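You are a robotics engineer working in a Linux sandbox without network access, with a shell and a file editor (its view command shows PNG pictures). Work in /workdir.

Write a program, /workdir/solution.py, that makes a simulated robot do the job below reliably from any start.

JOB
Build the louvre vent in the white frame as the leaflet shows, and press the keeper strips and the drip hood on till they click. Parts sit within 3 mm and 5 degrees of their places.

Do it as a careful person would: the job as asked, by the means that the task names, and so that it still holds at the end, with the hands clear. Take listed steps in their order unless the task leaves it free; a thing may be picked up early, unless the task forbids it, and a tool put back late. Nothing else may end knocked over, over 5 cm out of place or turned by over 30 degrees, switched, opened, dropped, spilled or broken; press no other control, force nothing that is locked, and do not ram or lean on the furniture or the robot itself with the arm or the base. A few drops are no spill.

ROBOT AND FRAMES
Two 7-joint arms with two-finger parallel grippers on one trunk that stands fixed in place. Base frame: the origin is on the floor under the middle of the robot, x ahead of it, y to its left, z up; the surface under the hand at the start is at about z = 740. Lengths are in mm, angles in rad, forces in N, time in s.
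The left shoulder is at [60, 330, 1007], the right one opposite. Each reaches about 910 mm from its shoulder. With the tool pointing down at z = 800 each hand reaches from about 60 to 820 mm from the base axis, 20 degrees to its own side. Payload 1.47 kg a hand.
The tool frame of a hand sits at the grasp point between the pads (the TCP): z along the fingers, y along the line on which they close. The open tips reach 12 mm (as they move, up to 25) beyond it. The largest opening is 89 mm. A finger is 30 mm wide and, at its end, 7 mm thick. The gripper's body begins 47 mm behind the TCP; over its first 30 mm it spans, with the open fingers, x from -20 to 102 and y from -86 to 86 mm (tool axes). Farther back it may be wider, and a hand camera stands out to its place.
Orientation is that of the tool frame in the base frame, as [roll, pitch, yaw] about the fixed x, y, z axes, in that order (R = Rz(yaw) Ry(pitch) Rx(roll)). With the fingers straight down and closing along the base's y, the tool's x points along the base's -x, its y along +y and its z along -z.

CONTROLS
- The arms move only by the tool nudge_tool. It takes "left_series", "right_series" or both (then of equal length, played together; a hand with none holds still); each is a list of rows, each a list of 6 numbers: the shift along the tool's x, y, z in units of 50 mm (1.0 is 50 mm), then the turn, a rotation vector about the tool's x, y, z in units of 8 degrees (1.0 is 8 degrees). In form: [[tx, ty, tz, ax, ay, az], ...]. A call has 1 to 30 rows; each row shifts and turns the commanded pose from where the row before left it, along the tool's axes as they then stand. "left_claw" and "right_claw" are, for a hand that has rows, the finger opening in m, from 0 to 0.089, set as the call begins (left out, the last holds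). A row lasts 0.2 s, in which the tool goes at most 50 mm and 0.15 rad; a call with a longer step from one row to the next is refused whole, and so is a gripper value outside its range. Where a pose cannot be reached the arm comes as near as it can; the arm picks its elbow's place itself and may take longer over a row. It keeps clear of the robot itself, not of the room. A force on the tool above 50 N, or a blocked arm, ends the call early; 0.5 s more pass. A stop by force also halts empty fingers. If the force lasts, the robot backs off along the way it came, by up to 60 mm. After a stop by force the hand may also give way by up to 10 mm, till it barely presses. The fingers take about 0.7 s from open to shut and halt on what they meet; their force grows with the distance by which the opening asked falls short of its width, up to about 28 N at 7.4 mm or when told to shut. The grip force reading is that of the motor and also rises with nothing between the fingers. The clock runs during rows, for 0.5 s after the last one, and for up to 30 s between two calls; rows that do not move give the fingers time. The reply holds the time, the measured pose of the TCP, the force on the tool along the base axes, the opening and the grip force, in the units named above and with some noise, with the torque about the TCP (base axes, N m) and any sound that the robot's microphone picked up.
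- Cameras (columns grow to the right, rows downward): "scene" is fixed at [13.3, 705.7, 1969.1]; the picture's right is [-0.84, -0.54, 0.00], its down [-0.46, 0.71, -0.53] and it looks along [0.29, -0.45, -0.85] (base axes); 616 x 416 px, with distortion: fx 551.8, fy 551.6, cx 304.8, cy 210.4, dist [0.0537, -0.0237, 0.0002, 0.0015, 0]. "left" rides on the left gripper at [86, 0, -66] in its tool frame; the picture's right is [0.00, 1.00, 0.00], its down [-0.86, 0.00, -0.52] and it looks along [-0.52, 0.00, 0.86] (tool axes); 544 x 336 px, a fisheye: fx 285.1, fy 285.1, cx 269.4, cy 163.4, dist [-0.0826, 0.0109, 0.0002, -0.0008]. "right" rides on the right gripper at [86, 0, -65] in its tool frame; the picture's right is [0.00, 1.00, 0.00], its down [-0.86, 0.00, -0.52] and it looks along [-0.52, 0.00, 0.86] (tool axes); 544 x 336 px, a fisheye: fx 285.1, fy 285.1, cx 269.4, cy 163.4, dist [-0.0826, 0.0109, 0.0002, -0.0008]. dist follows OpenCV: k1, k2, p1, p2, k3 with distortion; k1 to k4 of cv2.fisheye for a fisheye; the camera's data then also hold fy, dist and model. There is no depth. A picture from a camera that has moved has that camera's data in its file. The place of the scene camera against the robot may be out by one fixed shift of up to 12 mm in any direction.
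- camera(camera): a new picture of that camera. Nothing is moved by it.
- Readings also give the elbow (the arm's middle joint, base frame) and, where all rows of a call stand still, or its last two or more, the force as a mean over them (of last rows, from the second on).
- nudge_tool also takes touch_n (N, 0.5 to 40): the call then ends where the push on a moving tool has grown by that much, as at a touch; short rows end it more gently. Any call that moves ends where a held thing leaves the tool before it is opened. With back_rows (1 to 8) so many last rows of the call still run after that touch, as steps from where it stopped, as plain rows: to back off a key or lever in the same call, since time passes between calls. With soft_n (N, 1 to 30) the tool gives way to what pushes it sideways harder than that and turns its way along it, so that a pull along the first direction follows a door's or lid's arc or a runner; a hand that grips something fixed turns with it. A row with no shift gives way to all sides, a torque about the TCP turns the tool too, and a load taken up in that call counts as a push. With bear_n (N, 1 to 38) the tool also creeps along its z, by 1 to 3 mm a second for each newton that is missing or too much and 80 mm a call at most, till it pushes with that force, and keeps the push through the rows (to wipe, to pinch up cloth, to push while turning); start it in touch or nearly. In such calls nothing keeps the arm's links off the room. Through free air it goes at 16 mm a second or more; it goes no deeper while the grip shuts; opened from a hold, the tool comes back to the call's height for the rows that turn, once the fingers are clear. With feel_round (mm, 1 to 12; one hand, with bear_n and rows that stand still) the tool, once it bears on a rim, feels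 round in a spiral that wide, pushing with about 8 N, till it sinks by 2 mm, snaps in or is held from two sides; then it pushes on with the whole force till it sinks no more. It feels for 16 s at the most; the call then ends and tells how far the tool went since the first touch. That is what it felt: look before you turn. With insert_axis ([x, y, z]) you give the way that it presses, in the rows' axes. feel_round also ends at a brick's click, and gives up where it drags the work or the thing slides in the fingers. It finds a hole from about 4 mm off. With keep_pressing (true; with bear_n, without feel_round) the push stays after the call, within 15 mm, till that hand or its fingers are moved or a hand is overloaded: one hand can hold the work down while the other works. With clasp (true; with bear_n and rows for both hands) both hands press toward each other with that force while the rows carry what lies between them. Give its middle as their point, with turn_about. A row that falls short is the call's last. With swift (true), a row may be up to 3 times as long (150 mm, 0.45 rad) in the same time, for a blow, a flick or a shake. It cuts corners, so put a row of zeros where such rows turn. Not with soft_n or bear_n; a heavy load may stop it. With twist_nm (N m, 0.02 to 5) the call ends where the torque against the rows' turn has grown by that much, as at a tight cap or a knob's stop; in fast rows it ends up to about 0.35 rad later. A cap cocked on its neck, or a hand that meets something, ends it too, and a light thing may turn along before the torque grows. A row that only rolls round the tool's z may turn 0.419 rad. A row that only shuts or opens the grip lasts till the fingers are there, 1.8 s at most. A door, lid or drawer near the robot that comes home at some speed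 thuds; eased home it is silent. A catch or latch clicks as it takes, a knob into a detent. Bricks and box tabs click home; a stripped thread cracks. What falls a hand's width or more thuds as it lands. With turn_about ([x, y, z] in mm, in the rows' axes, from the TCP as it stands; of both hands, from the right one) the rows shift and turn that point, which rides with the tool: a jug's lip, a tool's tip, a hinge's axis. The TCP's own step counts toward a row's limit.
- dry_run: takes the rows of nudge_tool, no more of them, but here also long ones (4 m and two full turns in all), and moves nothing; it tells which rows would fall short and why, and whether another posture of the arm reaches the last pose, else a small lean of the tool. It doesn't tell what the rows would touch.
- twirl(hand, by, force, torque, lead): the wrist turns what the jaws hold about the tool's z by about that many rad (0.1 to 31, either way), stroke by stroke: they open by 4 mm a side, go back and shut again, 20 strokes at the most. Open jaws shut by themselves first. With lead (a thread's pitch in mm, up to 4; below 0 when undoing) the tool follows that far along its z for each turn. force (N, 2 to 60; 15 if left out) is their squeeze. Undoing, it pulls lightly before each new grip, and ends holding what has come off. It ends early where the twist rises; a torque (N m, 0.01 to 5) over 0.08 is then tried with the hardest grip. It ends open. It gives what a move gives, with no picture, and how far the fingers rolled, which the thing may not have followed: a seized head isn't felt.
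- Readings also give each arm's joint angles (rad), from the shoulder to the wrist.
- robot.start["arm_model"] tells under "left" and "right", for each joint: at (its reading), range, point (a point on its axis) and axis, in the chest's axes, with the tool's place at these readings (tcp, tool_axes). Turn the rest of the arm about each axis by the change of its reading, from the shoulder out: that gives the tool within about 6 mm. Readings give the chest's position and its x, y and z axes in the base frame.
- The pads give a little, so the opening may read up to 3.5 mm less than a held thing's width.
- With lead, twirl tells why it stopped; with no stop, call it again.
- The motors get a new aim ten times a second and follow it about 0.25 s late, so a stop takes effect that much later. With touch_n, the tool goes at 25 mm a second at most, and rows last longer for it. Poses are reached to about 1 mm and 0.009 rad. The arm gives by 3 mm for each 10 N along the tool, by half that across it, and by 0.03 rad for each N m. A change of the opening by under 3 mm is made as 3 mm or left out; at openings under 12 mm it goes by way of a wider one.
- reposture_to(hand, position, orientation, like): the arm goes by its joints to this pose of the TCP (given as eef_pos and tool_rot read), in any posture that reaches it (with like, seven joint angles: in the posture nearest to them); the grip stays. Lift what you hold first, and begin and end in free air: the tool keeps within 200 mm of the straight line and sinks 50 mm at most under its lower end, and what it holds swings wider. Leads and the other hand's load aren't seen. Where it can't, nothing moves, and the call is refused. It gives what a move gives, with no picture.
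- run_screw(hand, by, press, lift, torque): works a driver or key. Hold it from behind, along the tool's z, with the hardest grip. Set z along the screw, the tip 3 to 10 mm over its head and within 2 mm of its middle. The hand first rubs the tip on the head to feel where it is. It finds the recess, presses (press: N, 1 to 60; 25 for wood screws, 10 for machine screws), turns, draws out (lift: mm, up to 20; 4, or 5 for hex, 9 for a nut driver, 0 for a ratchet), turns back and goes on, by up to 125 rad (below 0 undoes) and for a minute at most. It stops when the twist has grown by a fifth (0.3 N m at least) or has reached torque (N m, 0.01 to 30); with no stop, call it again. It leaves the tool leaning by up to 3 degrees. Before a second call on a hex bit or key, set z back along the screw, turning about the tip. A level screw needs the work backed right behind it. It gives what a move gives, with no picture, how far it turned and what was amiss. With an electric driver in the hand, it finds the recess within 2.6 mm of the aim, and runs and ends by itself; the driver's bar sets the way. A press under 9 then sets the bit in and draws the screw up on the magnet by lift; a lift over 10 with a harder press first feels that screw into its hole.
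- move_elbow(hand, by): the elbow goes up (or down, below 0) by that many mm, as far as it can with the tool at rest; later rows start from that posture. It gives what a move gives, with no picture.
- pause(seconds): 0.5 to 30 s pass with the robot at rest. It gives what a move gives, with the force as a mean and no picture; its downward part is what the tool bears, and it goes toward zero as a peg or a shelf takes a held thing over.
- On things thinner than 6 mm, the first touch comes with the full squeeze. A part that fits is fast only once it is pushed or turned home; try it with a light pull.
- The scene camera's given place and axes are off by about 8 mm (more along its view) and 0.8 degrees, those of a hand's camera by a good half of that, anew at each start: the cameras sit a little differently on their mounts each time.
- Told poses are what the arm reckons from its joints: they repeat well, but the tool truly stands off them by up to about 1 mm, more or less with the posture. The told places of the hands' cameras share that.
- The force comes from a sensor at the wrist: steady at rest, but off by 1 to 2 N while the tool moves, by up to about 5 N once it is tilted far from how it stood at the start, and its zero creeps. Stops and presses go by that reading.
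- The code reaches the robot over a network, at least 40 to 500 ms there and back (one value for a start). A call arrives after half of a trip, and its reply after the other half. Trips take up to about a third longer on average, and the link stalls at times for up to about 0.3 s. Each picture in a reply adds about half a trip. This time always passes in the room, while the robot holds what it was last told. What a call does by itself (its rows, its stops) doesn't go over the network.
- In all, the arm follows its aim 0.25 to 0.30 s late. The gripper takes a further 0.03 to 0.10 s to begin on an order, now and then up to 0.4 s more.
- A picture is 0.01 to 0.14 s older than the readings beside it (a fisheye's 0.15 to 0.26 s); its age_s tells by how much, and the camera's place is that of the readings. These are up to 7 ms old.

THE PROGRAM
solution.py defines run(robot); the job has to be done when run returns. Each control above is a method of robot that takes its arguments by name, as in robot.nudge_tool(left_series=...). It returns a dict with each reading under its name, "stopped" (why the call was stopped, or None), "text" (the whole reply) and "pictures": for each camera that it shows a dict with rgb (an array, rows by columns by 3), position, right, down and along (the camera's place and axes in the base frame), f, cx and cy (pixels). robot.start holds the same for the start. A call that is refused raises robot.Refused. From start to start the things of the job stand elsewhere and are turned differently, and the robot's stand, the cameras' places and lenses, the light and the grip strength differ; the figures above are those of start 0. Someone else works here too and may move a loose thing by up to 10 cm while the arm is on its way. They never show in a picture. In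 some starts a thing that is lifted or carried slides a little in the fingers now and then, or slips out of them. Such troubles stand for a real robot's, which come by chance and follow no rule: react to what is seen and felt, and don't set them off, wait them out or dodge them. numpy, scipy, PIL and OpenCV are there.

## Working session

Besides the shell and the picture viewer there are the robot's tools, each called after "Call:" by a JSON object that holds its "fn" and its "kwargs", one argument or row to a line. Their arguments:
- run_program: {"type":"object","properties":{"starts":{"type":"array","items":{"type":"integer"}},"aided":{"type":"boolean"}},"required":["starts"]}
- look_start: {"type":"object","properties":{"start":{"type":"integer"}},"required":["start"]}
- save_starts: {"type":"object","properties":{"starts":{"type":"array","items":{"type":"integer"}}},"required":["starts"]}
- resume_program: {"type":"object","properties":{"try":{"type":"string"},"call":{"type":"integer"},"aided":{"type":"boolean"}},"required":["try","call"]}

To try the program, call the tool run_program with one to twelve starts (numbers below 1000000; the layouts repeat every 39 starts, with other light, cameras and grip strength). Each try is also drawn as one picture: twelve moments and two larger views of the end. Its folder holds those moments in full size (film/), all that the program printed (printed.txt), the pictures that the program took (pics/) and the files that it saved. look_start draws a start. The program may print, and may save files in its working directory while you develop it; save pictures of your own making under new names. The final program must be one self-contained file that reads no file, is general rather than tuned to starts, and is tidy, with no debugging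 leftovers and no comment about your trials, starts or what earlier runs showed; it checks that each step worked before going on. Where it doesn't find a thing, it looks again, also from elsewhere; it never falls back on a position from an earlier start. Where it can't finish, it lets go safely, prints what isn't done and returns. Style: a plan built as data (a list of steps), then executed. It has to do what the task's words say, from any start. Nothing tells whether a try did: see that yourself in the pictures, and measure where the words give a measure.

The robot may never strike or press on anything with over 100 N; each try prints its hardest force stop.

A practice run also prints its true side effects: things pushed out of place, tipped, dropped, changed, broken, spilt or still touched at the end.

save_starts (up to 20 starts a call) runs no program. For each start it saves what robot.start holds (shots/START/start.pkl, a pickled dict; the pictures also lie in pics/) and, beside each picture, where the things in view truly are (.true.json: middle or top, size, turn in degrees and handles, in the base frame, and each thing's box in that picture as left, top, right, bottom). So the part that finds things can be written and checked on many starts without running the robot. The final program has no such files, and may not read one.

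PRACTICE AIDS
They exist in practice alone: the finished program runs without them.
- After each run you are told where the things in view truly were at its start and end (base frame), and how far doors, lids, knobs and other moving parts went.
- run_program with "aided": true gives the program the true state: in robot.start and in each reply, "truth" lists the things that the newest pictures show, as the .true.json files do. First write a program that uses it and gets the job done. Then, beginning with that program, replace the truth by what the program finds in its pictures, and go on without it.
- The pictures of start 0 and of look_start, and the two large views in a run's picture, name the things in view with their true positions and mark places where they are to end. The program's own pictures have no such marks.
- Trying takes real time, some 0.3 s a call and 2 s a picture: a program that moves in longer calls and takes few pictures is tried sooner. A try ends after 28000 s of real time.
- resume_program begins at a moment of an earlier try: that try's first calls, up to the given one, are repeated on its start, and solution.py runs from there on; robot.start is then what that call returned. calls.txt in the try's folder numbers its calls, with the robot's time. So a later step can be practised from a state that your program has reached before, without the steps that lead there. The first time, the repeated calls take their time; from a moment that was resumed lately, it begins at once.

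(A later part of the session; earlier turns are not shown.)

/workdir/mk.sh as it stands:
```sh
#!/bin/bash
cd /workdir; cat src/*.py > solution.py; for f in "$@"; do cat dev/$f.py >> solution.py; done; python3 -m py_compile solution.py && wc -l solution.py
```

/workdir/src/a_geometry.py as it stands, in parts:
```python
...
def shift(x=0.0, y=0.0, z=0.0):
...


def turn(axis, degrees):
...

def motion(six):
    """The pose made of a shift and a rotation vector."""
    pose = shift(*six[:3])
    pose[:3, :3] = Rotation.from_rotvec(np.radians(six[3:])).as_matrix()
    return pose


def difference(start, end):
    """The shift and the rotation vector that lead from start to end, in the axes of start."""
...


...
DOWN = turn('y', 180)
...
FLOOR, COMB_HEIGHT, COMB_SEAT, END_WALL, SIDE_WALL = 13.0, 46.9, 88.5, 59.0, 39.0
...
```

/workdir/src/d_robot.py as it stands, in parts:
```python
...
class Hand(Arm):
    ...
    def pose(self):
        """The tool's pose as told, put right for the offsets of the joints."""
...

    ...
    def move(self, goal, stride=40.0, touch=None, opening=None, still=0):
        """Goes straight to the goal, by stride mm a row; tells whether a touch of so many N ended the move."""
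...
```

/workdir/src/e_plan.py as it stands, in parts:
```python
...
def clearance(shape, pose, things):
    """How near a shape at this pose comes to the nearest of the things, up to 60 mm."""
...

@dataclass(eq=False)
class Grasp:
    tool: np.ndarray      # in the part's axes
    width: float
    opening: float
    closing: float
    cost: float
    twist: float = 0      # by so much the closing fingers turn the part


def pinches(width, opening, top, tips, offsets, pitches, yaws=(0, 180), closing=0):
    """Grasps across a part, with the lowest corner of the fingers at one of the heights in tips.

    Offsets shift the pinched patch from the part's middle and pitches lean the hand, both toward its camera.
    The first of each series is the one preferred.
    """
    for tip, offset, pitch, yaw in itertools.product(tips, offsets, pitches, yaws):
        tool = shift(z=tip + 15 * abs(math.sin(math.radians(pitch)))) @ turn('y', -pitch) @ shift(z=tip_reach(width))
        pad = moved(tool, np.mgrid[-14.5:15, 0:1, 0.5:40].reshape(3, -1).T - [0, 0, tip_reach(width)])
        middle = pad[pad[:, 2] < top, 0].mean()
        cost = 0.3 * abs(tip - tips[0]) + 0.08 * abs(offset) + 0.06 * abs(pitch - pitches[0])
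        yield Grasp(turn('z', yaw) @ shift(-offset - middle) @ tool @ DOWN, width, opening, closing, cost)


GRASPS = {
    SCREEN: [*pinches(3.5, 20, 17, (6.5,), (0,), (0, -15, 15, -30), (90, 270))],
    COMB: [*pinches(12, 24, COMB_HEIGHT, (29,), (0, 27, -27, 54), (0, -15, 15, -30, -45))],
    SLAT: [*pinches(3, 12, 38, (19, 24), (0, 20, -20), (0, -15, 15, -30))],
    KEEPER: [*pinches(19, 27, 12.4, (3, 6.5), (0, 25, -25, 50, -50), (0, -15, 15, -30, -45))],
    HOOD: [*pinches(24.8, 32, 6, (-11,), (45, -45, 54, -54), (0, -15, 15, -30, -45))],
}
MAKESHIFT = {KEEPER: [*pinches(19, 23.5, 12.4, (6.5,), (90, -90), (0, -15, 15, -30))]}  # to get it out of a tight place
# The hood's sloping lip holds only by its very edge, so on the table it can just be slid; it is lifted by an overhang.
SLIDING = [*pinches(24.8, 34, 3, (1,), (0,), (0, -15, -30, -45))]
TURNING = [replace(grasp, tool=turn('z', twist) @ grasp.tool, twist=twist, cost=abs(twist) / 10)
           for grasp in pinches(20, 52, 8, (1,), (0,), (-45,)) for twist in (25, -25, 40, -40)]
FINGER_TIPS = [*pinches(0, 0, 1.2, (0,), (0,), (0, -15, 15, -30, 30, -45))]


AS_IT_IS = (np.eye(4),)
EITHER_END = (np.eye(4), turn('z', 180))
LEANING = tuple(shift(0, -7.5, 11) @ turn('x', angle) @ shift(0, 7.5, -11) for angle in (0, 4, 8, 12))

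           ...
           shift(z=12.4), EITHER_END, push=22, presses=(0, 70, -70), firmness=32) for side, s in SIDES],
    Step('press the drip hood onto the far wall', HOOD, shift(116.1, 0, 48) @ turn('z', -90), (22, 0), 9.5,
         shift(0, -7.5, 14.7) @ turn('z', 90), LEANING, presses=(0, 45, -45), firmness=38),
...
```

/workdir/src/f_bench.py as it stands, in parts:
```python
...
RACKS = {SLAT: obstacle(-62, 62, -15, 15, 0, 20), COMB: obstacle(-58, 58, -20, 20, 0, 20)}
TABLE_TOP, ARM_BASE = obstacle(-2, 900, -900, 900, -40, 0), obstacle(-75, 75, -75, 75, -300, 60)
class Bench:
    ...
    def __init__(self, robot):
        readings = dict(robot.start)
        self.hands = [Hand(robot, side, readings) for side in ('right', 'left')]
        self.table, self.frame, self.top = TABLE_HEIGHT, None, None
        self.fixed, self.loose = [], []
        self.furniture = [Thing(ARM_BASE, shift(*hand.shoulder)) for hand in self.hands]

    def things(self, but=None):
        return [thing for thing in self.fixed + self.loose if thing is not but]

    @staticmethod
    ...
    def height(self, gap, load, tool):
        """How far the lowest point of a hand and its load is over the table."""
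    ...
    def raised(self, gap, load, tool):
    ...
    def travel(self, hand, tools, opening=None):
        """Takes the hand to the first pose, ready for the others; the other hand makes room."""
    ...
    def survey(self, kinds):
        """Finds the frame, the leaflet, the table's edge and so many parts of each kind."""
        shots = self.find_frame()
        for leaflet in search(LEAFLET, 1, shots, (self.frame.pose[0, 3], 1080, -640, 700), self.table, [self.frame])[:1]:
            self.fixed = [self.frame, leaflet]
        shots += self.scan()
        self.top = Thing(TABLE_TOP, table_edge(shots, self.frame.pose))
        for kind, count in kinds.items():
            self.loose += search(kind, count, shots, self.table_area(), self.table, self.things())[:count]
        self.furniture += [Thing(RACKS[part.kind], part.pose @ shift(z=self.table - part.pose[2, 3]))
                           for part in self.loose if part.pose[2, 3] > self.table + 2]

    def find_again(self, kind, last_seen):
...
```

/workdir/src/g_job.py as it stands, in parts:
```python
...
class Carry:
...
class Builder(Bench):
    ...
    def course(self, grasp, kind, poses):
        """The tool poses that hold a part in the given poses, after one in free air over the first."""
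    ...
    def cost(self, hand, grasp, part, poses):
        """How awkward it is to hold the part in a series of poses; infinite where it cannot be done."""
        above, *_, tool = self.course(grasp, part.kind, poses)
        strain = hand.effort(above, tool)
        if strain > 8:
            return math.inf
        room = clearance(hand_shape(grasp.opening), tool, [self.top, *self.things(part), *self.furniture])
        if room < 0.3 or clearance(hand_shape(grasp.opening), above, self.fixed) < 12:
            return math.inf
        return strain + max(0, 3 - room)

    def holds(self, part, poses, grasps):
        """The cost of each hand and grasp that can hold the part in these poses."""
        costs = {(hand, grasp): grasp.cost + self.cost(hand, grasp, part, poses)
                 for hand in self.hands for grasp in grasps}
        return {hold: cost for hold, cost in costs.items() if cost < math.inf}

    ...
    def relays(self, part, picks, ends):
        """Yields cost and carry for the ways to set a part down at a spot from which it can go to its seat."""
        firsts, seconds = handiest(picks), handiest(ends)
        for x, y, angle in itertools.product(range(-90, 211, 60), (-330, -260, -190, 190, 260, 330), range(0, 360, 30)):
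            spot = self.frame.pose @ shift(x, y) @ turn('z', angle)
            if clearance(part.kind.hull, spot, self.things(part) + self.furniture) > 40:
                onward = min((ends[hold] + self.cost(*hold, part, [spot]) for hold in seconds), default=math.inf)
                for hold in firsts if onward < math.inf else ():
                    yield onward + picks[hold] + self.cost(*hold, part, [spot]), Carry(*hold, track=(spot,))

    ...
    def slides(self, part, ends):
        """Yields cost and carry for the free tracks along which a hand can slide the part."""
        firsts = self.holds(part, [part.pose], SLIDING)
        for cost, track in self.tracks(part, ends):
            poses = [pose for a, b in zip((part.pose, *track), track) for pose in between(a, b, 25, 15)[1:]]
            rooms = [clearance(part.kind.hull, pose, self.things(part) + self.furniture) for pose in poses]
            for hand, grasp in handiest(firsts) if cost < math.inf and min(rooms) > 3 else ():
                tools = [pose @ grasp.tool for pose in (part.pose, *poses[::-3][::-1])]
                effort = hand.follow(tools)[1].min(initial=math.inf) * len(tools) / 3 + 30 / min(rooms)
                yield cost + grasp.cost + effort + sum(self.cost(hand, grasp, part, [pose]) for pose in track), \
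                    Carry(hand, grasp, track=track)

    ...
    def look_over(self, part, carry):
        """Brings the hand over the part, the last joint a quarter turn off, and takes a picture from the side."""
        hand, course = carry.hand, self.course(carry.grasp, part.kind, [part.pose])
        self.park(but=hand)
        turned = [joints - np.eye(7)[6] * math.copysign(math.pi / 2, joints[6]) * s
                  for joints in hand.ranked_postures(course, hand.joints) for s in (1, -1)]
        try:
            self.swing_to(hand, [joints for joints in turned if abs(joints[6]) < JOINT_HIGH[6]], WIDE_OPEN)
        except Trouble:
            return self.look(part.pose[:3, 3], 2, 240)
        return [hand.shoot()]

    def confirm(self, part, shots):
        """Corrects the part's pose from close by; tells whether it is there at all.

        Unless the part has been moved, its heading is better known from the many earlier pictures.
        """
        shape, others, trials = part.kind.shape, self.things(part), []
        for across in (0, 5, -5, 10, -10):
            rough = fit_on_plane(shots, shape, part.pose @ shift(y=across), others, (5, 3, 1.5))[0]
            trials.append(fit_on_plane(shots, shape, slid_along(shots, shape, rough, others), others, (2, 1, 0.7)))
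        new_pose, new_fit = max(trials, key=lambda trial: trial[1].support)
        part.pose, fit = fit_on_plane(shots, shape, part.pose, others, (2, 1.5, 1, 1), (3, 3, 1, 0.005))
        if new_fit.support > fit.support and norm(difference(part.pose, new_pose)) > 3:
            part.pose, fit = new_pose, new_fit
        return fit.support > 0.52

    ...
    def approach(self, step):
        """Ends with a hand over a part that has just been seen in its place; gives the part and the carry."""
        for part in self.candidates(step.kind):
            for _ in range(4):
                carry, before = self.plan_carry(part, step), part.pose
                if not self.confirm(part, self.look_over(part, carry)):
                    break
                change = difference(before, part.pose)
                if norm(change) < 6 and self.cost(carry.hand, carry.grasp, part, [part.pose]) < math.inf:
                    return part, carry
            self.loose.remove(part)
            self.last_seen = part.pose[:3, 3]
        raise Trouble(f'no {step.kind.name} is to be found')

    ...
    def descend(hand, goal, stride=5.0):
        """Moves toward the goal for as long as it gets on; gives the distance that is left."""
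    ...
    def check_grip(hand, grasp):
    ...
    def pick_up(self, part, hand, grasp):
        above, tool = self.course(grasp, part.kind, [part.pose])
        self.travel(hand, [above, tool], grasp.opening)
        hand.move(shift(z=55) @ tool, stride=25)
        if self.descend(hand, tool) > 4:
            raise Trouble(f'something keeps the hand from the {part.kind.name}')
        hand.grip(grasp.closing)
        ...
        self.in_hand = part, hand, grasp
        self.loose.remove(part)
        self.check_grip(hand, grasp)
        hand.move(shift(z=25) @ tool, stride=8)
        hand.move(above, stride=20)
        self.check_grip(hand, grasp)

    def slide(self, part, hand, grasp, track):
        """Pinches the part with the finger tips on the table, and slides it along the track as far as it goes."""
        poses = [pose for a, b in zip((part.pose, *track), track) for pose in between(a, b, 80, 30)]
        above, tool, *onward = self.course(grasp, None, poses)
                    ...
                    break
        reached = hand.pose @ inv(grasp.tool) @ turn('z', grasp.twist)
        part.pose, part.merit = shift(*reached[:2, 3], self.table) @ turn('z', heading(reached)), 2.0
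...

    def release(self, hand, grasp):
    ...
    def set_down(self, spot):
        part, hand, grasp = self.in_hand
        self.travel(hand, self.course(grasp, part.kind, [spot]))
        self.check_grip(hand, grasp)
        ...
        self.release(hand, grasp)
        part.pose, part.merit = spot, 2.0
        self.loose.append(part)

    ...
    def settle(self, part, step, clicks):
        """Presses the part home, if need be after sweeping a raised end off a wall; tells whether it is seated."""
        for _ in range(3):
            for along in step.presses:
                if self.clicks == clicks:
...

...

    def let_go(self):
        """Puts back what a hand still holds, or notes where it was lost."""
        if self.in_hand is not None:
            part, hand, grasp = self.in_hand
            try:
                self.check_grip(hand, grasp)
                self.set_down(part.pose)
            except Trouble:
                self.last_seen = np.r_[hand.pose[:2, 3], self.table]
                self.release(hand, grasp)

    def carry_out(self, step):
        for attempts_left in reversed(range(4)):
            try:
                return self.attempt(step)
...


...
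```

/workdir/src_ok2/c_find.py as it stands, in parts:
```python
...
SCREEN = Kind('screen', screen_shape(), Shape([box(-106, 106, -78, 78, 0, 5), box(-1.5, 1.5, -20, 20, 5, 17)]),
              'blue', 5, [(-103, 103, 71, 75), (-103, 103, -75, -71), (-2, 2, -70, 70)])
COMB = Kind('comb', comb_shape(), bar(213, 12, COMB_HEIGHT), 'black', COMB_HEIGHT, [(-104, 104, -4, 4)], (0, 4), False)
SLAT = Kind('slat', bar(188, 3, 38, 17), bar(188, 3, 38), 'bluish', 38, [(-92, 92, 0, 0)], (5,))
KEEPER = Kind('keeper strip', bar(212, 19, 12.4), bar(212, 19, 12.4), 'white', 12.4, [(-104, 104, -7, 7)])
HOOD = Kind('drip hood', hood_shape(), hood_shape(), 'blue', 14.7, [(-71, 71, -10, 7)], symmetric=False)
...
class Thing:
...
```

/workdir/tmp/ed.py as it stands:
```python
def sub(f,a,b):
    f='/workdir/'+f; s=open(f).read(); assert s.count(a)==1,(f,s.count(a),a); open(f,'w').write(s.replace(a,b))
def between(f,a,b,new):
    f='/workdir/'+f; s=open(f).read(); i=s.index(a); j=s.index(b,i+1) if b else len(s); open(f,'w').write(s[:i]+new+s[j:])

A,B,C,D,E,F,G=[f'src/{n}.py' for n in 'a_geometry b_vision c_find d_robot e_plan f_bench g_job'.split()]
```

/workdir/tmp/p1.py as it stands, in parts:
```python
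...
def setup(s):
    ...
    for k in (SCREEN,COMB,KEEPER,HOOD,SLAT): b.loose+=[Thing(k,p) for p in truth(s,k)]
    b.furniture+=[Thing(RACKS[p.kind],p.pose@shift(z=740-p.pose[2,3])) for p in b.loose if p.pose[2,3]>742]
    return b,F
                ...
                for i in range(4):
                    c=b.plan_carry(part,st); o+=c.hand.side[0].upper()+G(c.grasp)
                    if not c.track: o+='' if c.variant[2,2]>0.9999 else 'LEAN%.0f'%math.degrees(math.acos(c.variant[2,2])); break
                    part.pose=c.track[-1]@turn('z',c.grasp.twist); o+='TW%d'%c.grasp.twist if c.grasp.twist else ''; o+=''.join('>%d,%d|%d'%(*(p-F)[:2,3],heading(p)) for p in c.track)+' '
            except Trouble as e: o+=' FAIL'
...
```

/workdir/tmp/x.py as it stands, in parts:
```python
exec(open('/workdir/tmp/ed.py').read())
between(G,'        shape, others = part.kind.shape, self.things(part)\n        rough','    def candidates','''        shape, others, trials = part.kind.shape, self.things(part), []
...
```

View /workdir/tmp/a.png

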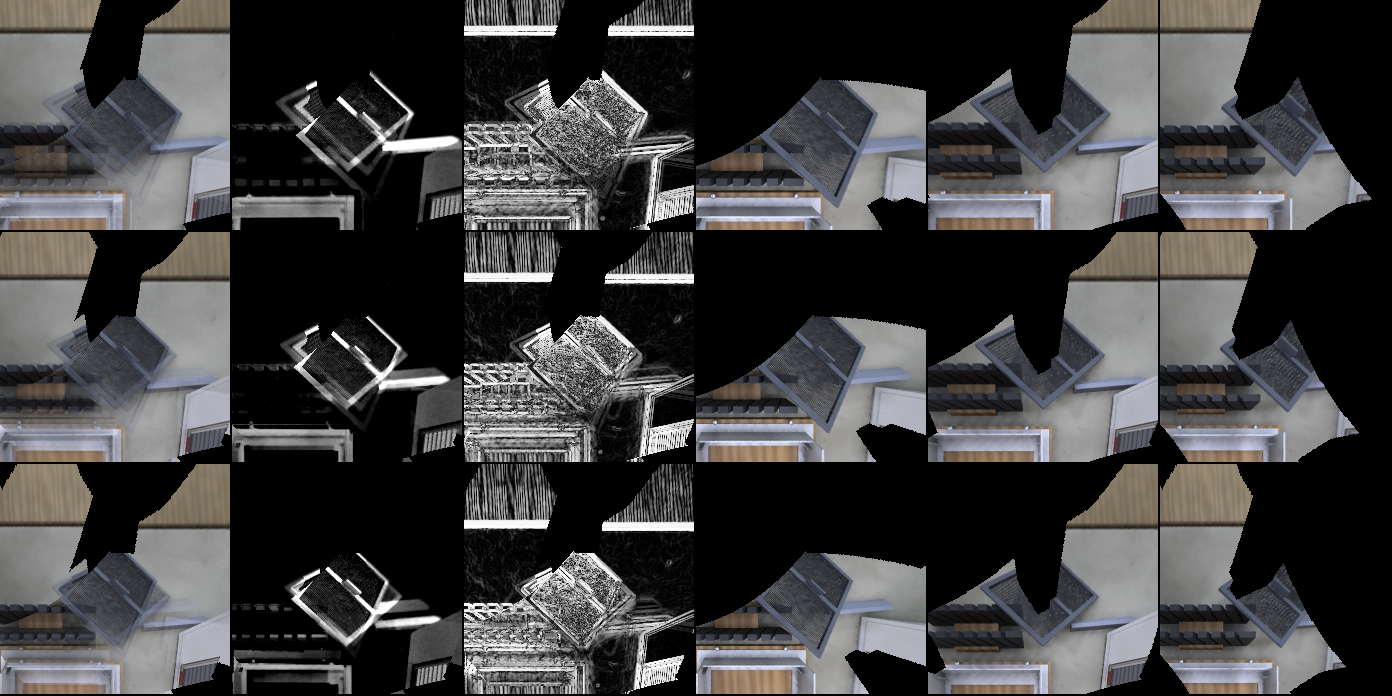

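```bash
cd /workdir && cp -r src src_ok3 && cat > tmp/e1.py <<'EOF'
exec(open('/workdir/tmp/ed.py').read())
between(E,'@dataclass(eq=False)\nclass Grasp','def pinches','''@dataclass(eq=False)
class Grasp:
    tool: np.ndarray      # in the part's axes
    width: float
    opening: float
    closing: float
    cost: float
    upset: np.ndarray     # how the closing fingers turn the part

    def taking(self, part):
        """The part's pose once the fingers have closed on it."""
        return part.pose @ self.upset


''')
sub(E,'''        yield Grasp(turn('z', yaw) @ shift(-offset - middle) @ tool @ DOWN, width, opening, closing, cost)
''','''        yield Grasp(turn('z', yaw) @ shift(-offset - middle) @ tool @ DOWN, width, opening, closing, cost, np.eye(4))


def upsetting(grasps, axis, angles, cost, height=0):
    """Grasps that come at a far part askew, and so turn it about an axis at this height."""
    return [replace(grasp, upset=turn_about(axis, angle, (0, 0, height)), cost=grasp.cost + cost + abs(angle) / 10)
            for grasp in grasps for angle in angles]
''')
between(E,'GRASPS = {','AS_IT_IS =','''GRASPS = {
    SCREEN: [*pinches(3.5, 20, 17, (5.7,), (0,), (0, -15, 15, -30), (90, 270))],
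    COMB: [*pinches(12, 24, COMB_HEIGHT, (29,), (0, 27, -27, 54), (0, -15, 15, -30, -45)),
           *upsetting(pinches(12, 28, COMB_HEIGHT, (29,), (0, 27), (0, -15, -30)), 'x', (8, -8, 15, -15), 10, 38)],
    SLAT: [*pinches(3, 12, 38, (19, 24), (0, 20, -20), (0, -15, 15, -30))],
    KEEPER: [*pinches(19, 27, 12.4, (1.5, 3, 6.5), (0, 25, -25, 50, -50), (0, -15, 15, -30, -45))],
    HOOD: [*pinches(24.8, 32, 6, (-19, -15, -11), (45, -45, 54, -54), (0, -15, 15, -30, -45))],
}
MAKESHIFT = {KEEPER: [*pinches(19, 23.5, 12.4, (6.5,), (90, -90), (0, -15, 15, -30))]}  # to get it out of a tight place
# The hood's sloping lip holds only by its very edge, so on the table it can just be slid; it is lifted by an overhang.
SLIDING = [*pinches(24.8, 34, 3, (1,), (0,), (0, -15, -30, -45), closing=21.5)]
TURNING = upsetting(pinches(20, 52, 8, (1,), (0,), (-45,), closing=12), 'z', (25, -25, 40, -40), 0)
FINGER_TIPS = [*pinches(0, 0, 1.2, (0,), (0,), (0, -15, 15, -30, 30, -45))]

''')
sub(E,"tuple(shift(0, -7.5, 11) @ turn('x', angle) @ shift(0, 7.5, -11) for angle in (0, 4, 8, 12))","tuple(turn_about('x', angle, (0, -7.5, 11)) for angle in (0, 4, 8, 12))")
sub(E,"turn('z', -90), (22, 0), 9.5,","turn('z', -90), (22, 3), 6.5,")
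sub(A,'''def motion(six):''','''def turn_about(axis, degrees, point):
    return shift(*point) @ turn(axis, degrees) @ inv(shift(*point))


def motion(six):''')
# racks
sub(F,'''        self.fixed, self.loose = [], []
        self.furniture = [Thing(ARM_BASE, shift(*hand.shoulder)) for hand in self.hands]

    def things(self, but=None):
        return [thing for thing in self.fixed + self.loose if thing is not but]
''','''        self.fixed, self.loose, self.racks = [], [], {}
        self.bases = [Thing(ARM_BASE, shift(*hand.shoulder)) for hand in self.hands]

    def things(self, but=None):
        return [thing for thing in self.fixed + self.loose if thing is not but]

    def obstacles(self, but):
        return [*self.things(but), *self.racks.values(), *self.bases]
''')
sub(F,'''        self.furniture += [Thing(RACKS[part.kind], part.pose @ shift(z=self.table - part.pose[2, 3]))
                           for part in self.loose if part.pose[2, 3] > self.table + 2]
''','''        self.racks = {part: Thing(RACKS[part.kind], part.pose @ shift(z=self.table - part.pose[2, 3]))
                      for part in self.loose if part.pose[2, 3] > self.table + 2}
''')
s=open('/workdir/'+G).read()
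s=s.replace('self.things(part) + self.furniture','self.obstacles(part)').replace('*self.things(part), *self.furniture','*self.obstacles(part)')
open('/workdir/'+G,'w').write(s)
sub(G,'''    def holds(self, part, poses, grasps):
        """The cost of each hand and grasp that can hold the part in these poses."""
        costs = {(hand, grasp): grasp.cost + self.cost(hand, grasp, part, poses)''','''    def holds(self, part, grasps):
        """The cost of each hand and grasp that can take the part where it is."""
        costs = {(hand, grasp): grasp.cost + self.cost(hand, grasp, part, [grasp.taking(part)])''')
s=open('/workdir/'+G).read()
s=s.replace('self.holds(part, [part.pose], ','self.holds(part, ')
open('/workdir/'+G,'w').write(s)
sub(G,'''            if clearance(part.kind.hull, part.pose @ turn('z', grasp.twist), self.obstacles(part)) > 3:
                yield cost, Carry(hand, grasp, track=(part.pose,))''','''            if clearance(part.kind.hull, grasp.taking(part), self.obstacles(part)) > 3:
                yield cost, Carry(hand, grasp, track=(grasp.taking(part),))''')
sub(G,"self.course(carry.grasp, part.kind, [part.pose])\n        self.park","self.course(carry.grasp, part.kind, [carry.grasp.taking(part)])\n        self.park")
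sub(G,"if new_fit.support > fit.support and norm(difference(part.pose, new_pose)) > 3:","if new_fit.support > fit.support + (0 if norm(difference(part.pose, new_pose)) > 3 else 0.15):")
sub(G,'''                change = difference(before, part.pose)
                if norm(change) < 6 and self.cost(carry.hand, carry.grasp, part, [part.pose]) < math.inf:
                    return part, carry
            self.loose.remove(part)
''','''                cost = self.cost(carry.hand, carry.grasp, part, [carry.grasp.taking(part)])
                if norm(difference(before, part.pose)) < 6 and cost < math.inf:
                    return part, carry
            self.loose.remove(part)
            self.racks.pop(part, None)
''')
sub(G,"        above, tool = self.course(grasp, part.kind, [part.pose])\n        self.travel(hand, [above, tool], grasp.opening)","        above, tool = self.course(grasp, part.kind, [grasp.taking(part)])\n        self.travel(hand, [above, tool], grasp.opening)")
sub(G,'''        hand.move(shift(z=25) @ tool, stride=8)
        hand.move(above, stride=20)
''','''        hand.move(shift(z=25) @ tool, stride=8)
        if self.height(grasp.opening, None, tool) < 0:
            hand.move(shift(50, 0, 55) @ tool, stride=12)
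        hand.move(self.raised(hand.gap, hand.load, hand.aim), stride=20)
''')
sub(G,"poses = [pose for a, b in zip((part.pose, *track), track) for pose in between(a, b, 80, 30)]","poses = [pose for a, b in zip((grasp.taking(part), *track), track) for pose in between(a, b, 80, 30)]")
sub(G,"reached = hand.pose @ inv(grasp.tool) @ turn('z', grasp.twist)","reached = hand.pose @ inv(grasp.tool)")
sub(G,'''        for _ in range(3):
            for along in step.presses:''','''        for _ in range(3 if step.sweep is not None else 1):
            for along in step.presses:''')
between(G,'    def let_go','    def carry_out','''    def let_go(self):
        """Puts back what a hand still holds, or else down where it is, and notes where it was left."""
        if self.in_hand is not None:
            part, hand, grasp = self.in_hand
            with contextlib.suppress(Trouble):
                self.check_grip(hand, grasp)
                return self.set_down(grasp.taking(part))
            with contextlib.suppress(Trouble):
                self.check_grip(hand, grasp)
                self.descend(hand, shift(z=-self.height(hand.gap, hand.load, hand.aim)) @ hand.aim)
            self.last_seen = np.r_[hand.pose[:2, 3], self.table]
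            self.release(hand, grasp)

''')
sub(G,"        part.pose, part.merit = spot, 2.0","        part.pose, part.merit = spot @ inv(grasp.upset), 2.0")
sub(G,"        self.travel(hand, self.course(grasp, part.kind, [spot]))","        spot = spot @ grasp.upset\n        self.travel(hand, self.course(grasp, part.kind, [spot]))")
sub(G,"return self.set_down(grasp.taking(part))","return self.set_down(part.pose)")
EOF
python3 tmp/e1.py && sed -i "s/c.track\[-1\]@turn('z',c.grasp.twist); o+='TW%d'%c.grasp.twist if c.grasp.twist else ''/c.track[-1]; o+='TW' if c.grasp in TURNING else ''/; s/    b.furniture+=\[Thing(RACKS\[p.kind\],p.pose@shift(z=740-p.pose\[2,3\])) for p in b.loose if p.pose\[2,3\]>742\]/    b.racks={p:Thing(RACKS[p.kind],p.pose@shift(z=740-p.pose[2,3])) for p in b.loose if p.pose[2,3]>742}/; s/c.hand.side\[0\].upper()+G(c.grasp)/c.hand.side[0].upper()+G(c.grasp)+('TIP' if c.grasp.upset[2,2]<0.999 else '')/" tmp/p1.py && export OMP_NUM_THREADS=1 OPENBLAS_NUM_THREADS=1 && (python3 tmp/p1.py $(seq 0 2 38) > tmp/p1a.out & python3 tmp/p1.py $(seq 1 2 38) > tmp/p1b.out; wait); sort -n tmp/p1a.out tmp/p1b.out | sed 's/|0,0//g'
```

```text
0 20s sR(0,30) cL(0,54) cR(0,54) kL(0,28) kL(0,31) dR(0,26)>-179,-320|180 L(45,10)
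1 17s sR(0,30) cL(0,54) cR(0,54) kL(0,28) kL(-2,31|-15,0) dR(0,26)>-179,-320|0 L(-45,10)
2 19s sR(0,30) cR(0,54) cR(0,54) kL(25,28) kL(0,28) dR(0,26)>-179,-355|0 R(-42,13|15,0)
3 19s sR(0,30) cL(0,54) cR(0,54) kL(0,28) kL(2,31|15,0) dR(6,29|-15,0)>-179,-285|0 L(-45,10)
4 19s sR(0,30) cL(0,54) cL(0,54) kL(0,28) kL(-3,32|-30,0) dR(0,26)>-179,-320|180 L(45,10)
5 21s sR(0,30) cL(0,54) cR(0,54) kL(0,28) kL(7,29|45,0)TW>273,290|-116 L(3,32|30,0) dR(0,26)>-179,-355|0 L(-45,10)
6 18s sR(0,30) cL(0,54) cR(0,54) kL(0,28) kL(-3,32|-30,0) dR(0,26)>-179,-320|180 L(45,10)
7 13s sR(0,30) cR(-3,57|-15,0) cR(0,54) kL(0,28) kL(7,31|45,0) dR(0,30|30,0)>-179,-355|180 R(48,13|15,0)
8 20s sR(0,30) cL(0,54) cR(0,54) kL(0,28) kL(0,28) dR(6,29|-15,0)>-179,-285|0 L(-45,10)
9 18s sR(0,30) cL(-3,57|-15,0) cR(0,54) kL(0,28) kL(0,28) dR(-6,29|15,0)>-179,-355|180 R(42,13|-15,0)
10 19s sR(0,30) cL(0,54) cR(0,54) kL(0,28) kL(0,28) dR(0,26)>90,-355|-74>-179,-355|0 R(-42,13|15,0)
11 20s sR(0,30) cR(0,54) cR(0,54) kL(0,28) kL(0,28) dR(0,26)>-179,-285|180 L(45,10)
12 18s sR(0,30) cL(0,54) cR(0,54) kL(0,28) kL(7,29|45,0)TW>226,387|-119 L(3,32|30,0) dR(0,26)>90,-355|-84>-179,-355|0 L(-48,13|-15,0)
13 18s sR(0,30) cR(0,54) cR(0,54) kL(0,28) kL(0,28) dR(0,26)>-179,-355|180 R(42,13|-15,0)
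14 22s sR(0,30) cL(0,54) cR(0,54) kL(0,28) kL(0,28) dR(0,26)>90,-320|-114>-179,-320|180 L(45,10)
15 19s sR(0,30) cL(0,54) cR(-3,57|-15,0) kL(0,28) kL(0,28) dR(7,29|45,0)>-179,-355|0 L(-45,10)
16 16s sR(0,33|0,15) cL(0,54) cR(0,54) kL(0,28) kL(-3,32|-30,0) dR(-6,29|15,0)>90,-355|-143>-179,-355|0 L(-48,13|-15,0)
17 27s sR(0,30) cL(0,54) cR(0,54) kL(0,28) kL(-89,34|-15,0)>-90,-330|-59 R(0,28) dR(0,26)>-179,-285|0 L(-45,10)
18 20s sR(0,30) cR(0,54) cR(0,54)TIP kL(-2,31|-15,0) kL(7,29|45,0)TW>187,110|102 L(2,31|15,0) dR(0,26)>-179,-285|0 L(-45,10)
19 19s sR(0,30) cL(-3,57|-15,0) cR(0,54) kL(0,28) kL(-7,29|-45,0)TW>182,272|-65 L(-3,32|-30,0) dR(0,30|30,0)>-179,-320|0 L(-48,13|-15,0)
20 19s sR(0,30) cR(0,54) cR(0,54) kL(0,28) kL(0,28) dR(0,30|-30,0)>-179,-355|180 R(45,10)
21 23s sR(0,30) cR(0,54) cR(0,54) kL(0,28) kL(0,28) dR(0,26)>-179,-320|0 L(-45,10)
22 20s sR(0,30) cL(0,54) cR(0,54) kL(0,28) kL(0,28) dR(-7,29|-45,0)>180,-355|79>-179,-355|180 L(45,10)
23 21s sR(0,30) cR(0,54) cR(0,54) kL(0,28) kL(2,31|15,0) dR(0,26)>-179,-285|0 L(-48,13|-15,0)
24 25s sR(0,30) cL(0,54) cR(0,54) kL(0,28) kL(0,28) dR(0,26)>-179,-285|0 L(-45,10)
25 23s sR(0,30) cL(0,54) cR(0,54) kL(0,28) kL(-2,31|-15,0) dR(0,26)>90,-355|-109>-179,-355|180 R(42,13|-15,0)
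26 24s sR(0,30) cR(0,54) cR(0,54) kL(0,28) kL(0,28) dR(0,26)>-179,-355|0 R(-42,13|15,0)
27 23s sR(0,30) cL(0,54) cR(0,54) kL(0,28) kL(-7,29|-45,0)TW>252,359|52 L(-3,32|-30,0) dR(6,29|-15,0)>-179,-320|0 L(-45,10)
28 20s sR(0,30) cL(0,54) cL(0,54) kL(0,28) kL(0,28) dR(0,26)>-179,-285|180 L(45,10)
29 17s sR(0,30) cL(0,54) cR(0,54) kL(0,28) kL(-28,32|-30,0) dR(0,26)>90,-355|59>-179,-355|0 R(-42,13|15,0)
30 15s sR(0,30) cR(-6,58|-30,0) cR(0,54) kL(0,28) kL(7,29|45,0)TW>169,272|113 L(3,32|30,0) dR(0,26)>-179,-355|180 R(48,13|15,0)
31 19s sR(0,30) cL(0,54) cR(0,54) kL(0,28) kL(0,28) dR(0,26)>-179,-320|180 L(45,10)
32 12s sR(0,34|0,30) cL(0,54) cL(-3,57|-15,0) kL(-2,31|-15,0) kL(-32,31|-45,0) dR(-7,29|-45,0)TW>152,-164|50 R(-7,29|-45,0)>90,-320|50>-179,-320|0 L(-48,9|-15,0)LEAN8
33 12s sR(0,30) cR(-3,57|-15,0) cR(0,54) kL(25,28) kL(-2,31|-15,0) dR(0,26)>90,-355|-89>-179,-355|180 R(48,13|15,0)
34 16s sR(0,30) cR(0,54) cR(0,54) kL(0,28) kL(-7,31|-45,0) dR(0,26)>-179,-355|0 R(-39,14|30,0)
35 19s sR(0,30) cR(-3,57|-15,0) cR(0,54) kL(0,28) kL(-7,29|-45,0)TW>163,254|53 L(-3,32|-30,0) dR(6,29|-15,0)>-179,-355|0 R(-38,13|45,0)
36 21s sR(0,30) cR(0,54) cR(0,54) kL(0,28) kL(0,28) dR(0,26)>-179,-285|180 L(45,10)
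37 19s sR(0,30) cL(0,54) cR(0,54) kL(0,28) kL(0,28) dR(0,26)>-179,-355|0 R(-42,13|15,0)
38 11s sR(0,33|0,15) cL(-3,57|-15,0) cR(0,54) kL(-2,31|-15,0) kL(7,29|45,0)TW>225,203|147 L(7,31|45,0) dR(0,26)>-179,-285|0 L(-48,9|-15,0)LEAN12
```

```bash
cd /workdir && cat > tmp/e1.py <<'EOF'
exec(open('/workdir/tmp/ed.py').read())
sub(E,"(1.5, 3, 6.5)","(2, 6.5)"); sub(E,"(-19, -15, -11)","(-15, -11)"); sub(E,"(8, -8, 15, -15)","(8, -8, 12, -12)")
sub(G,"        part.pose, part.merit = spot @ inv(grasp.upset), 2.0","        part.pose, part.merit = spot, 2.0")
sub(G,"        spot = spot @ grasp.upset\n","")
sub(G,"return self.set_down(part.pose)","return self.set_down(grasp.taking(part))")
EOF
python3 tmp/e1.py && export OMP_NUM_THREADS=1 OPENBLAS_NUM_THREADS=1 && K=kd python3 tmp/p1.py 32 38 17 & (cd /workdir; sleep 1; OMP_NUM_THREADS=1 python3 tmp/p1.py 18 7 5); wait; cd /workdir; ./mk.sh dbg
```

```text
32 5s kL(-3,30|-15,0) kL(-32,30|-45,0) dR(-7,29|-45,0)TW>152,-164|50 R(-7,29|-45,0)>90,-320|50>-179,-320|0 L(-48,13|-15,0)LEAN8
38 4s kL(-3,30|-15,0) kL(7,29|45,0)TW>225,203|147 L(7,30|45,0) dR(0,26|0,0)>-179,-285|0 L(-48,13|-15,0)LEAN12
18 14s sR(0,30|0,0) cR(0,54|0,0) cR(0,54|0,0)TIP kL(-3,30|-15,0) kL(7,29|45,0)TW>187,110|102 L(3,30|15,0) dR(0,26|0,0)>-179,-285|0 L(-45,10|0,0)
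17 11s kL(0,31|0,0) kL(-89,34|-15,0)>-90,-330|-59 R(0,31|0,0) dR(0,26|0,0)>-179,-285|0 L(-45,10|0,0)
7 10s sR(0,30|0,0) cR(-3,57|-15,0) cR(0,54|0,0) kL(0,31|0,0) kL(7,30|45,0) dR(0,30|30,0)>-179,-355|180 R(48,13|15,0)
5 17s sR(0,30|0,0) cL(0,54|0,0) cR(0,54|0,0) kL(0,31|0,0) kL(7,29|45,0)TW>273,290|-116 L(3,31|30,0) dR(0,26|0,0)>-179,-355|0 L(-45,10|0,0)
1549 solution.py
```

```bash
cd /workdir && sed -i 's/12.4, (2, 6.5)/12.4, (3, 6.5)/' src/e_plan.py && ./mk.sh dbg
```

```text
1549 solution.py
```

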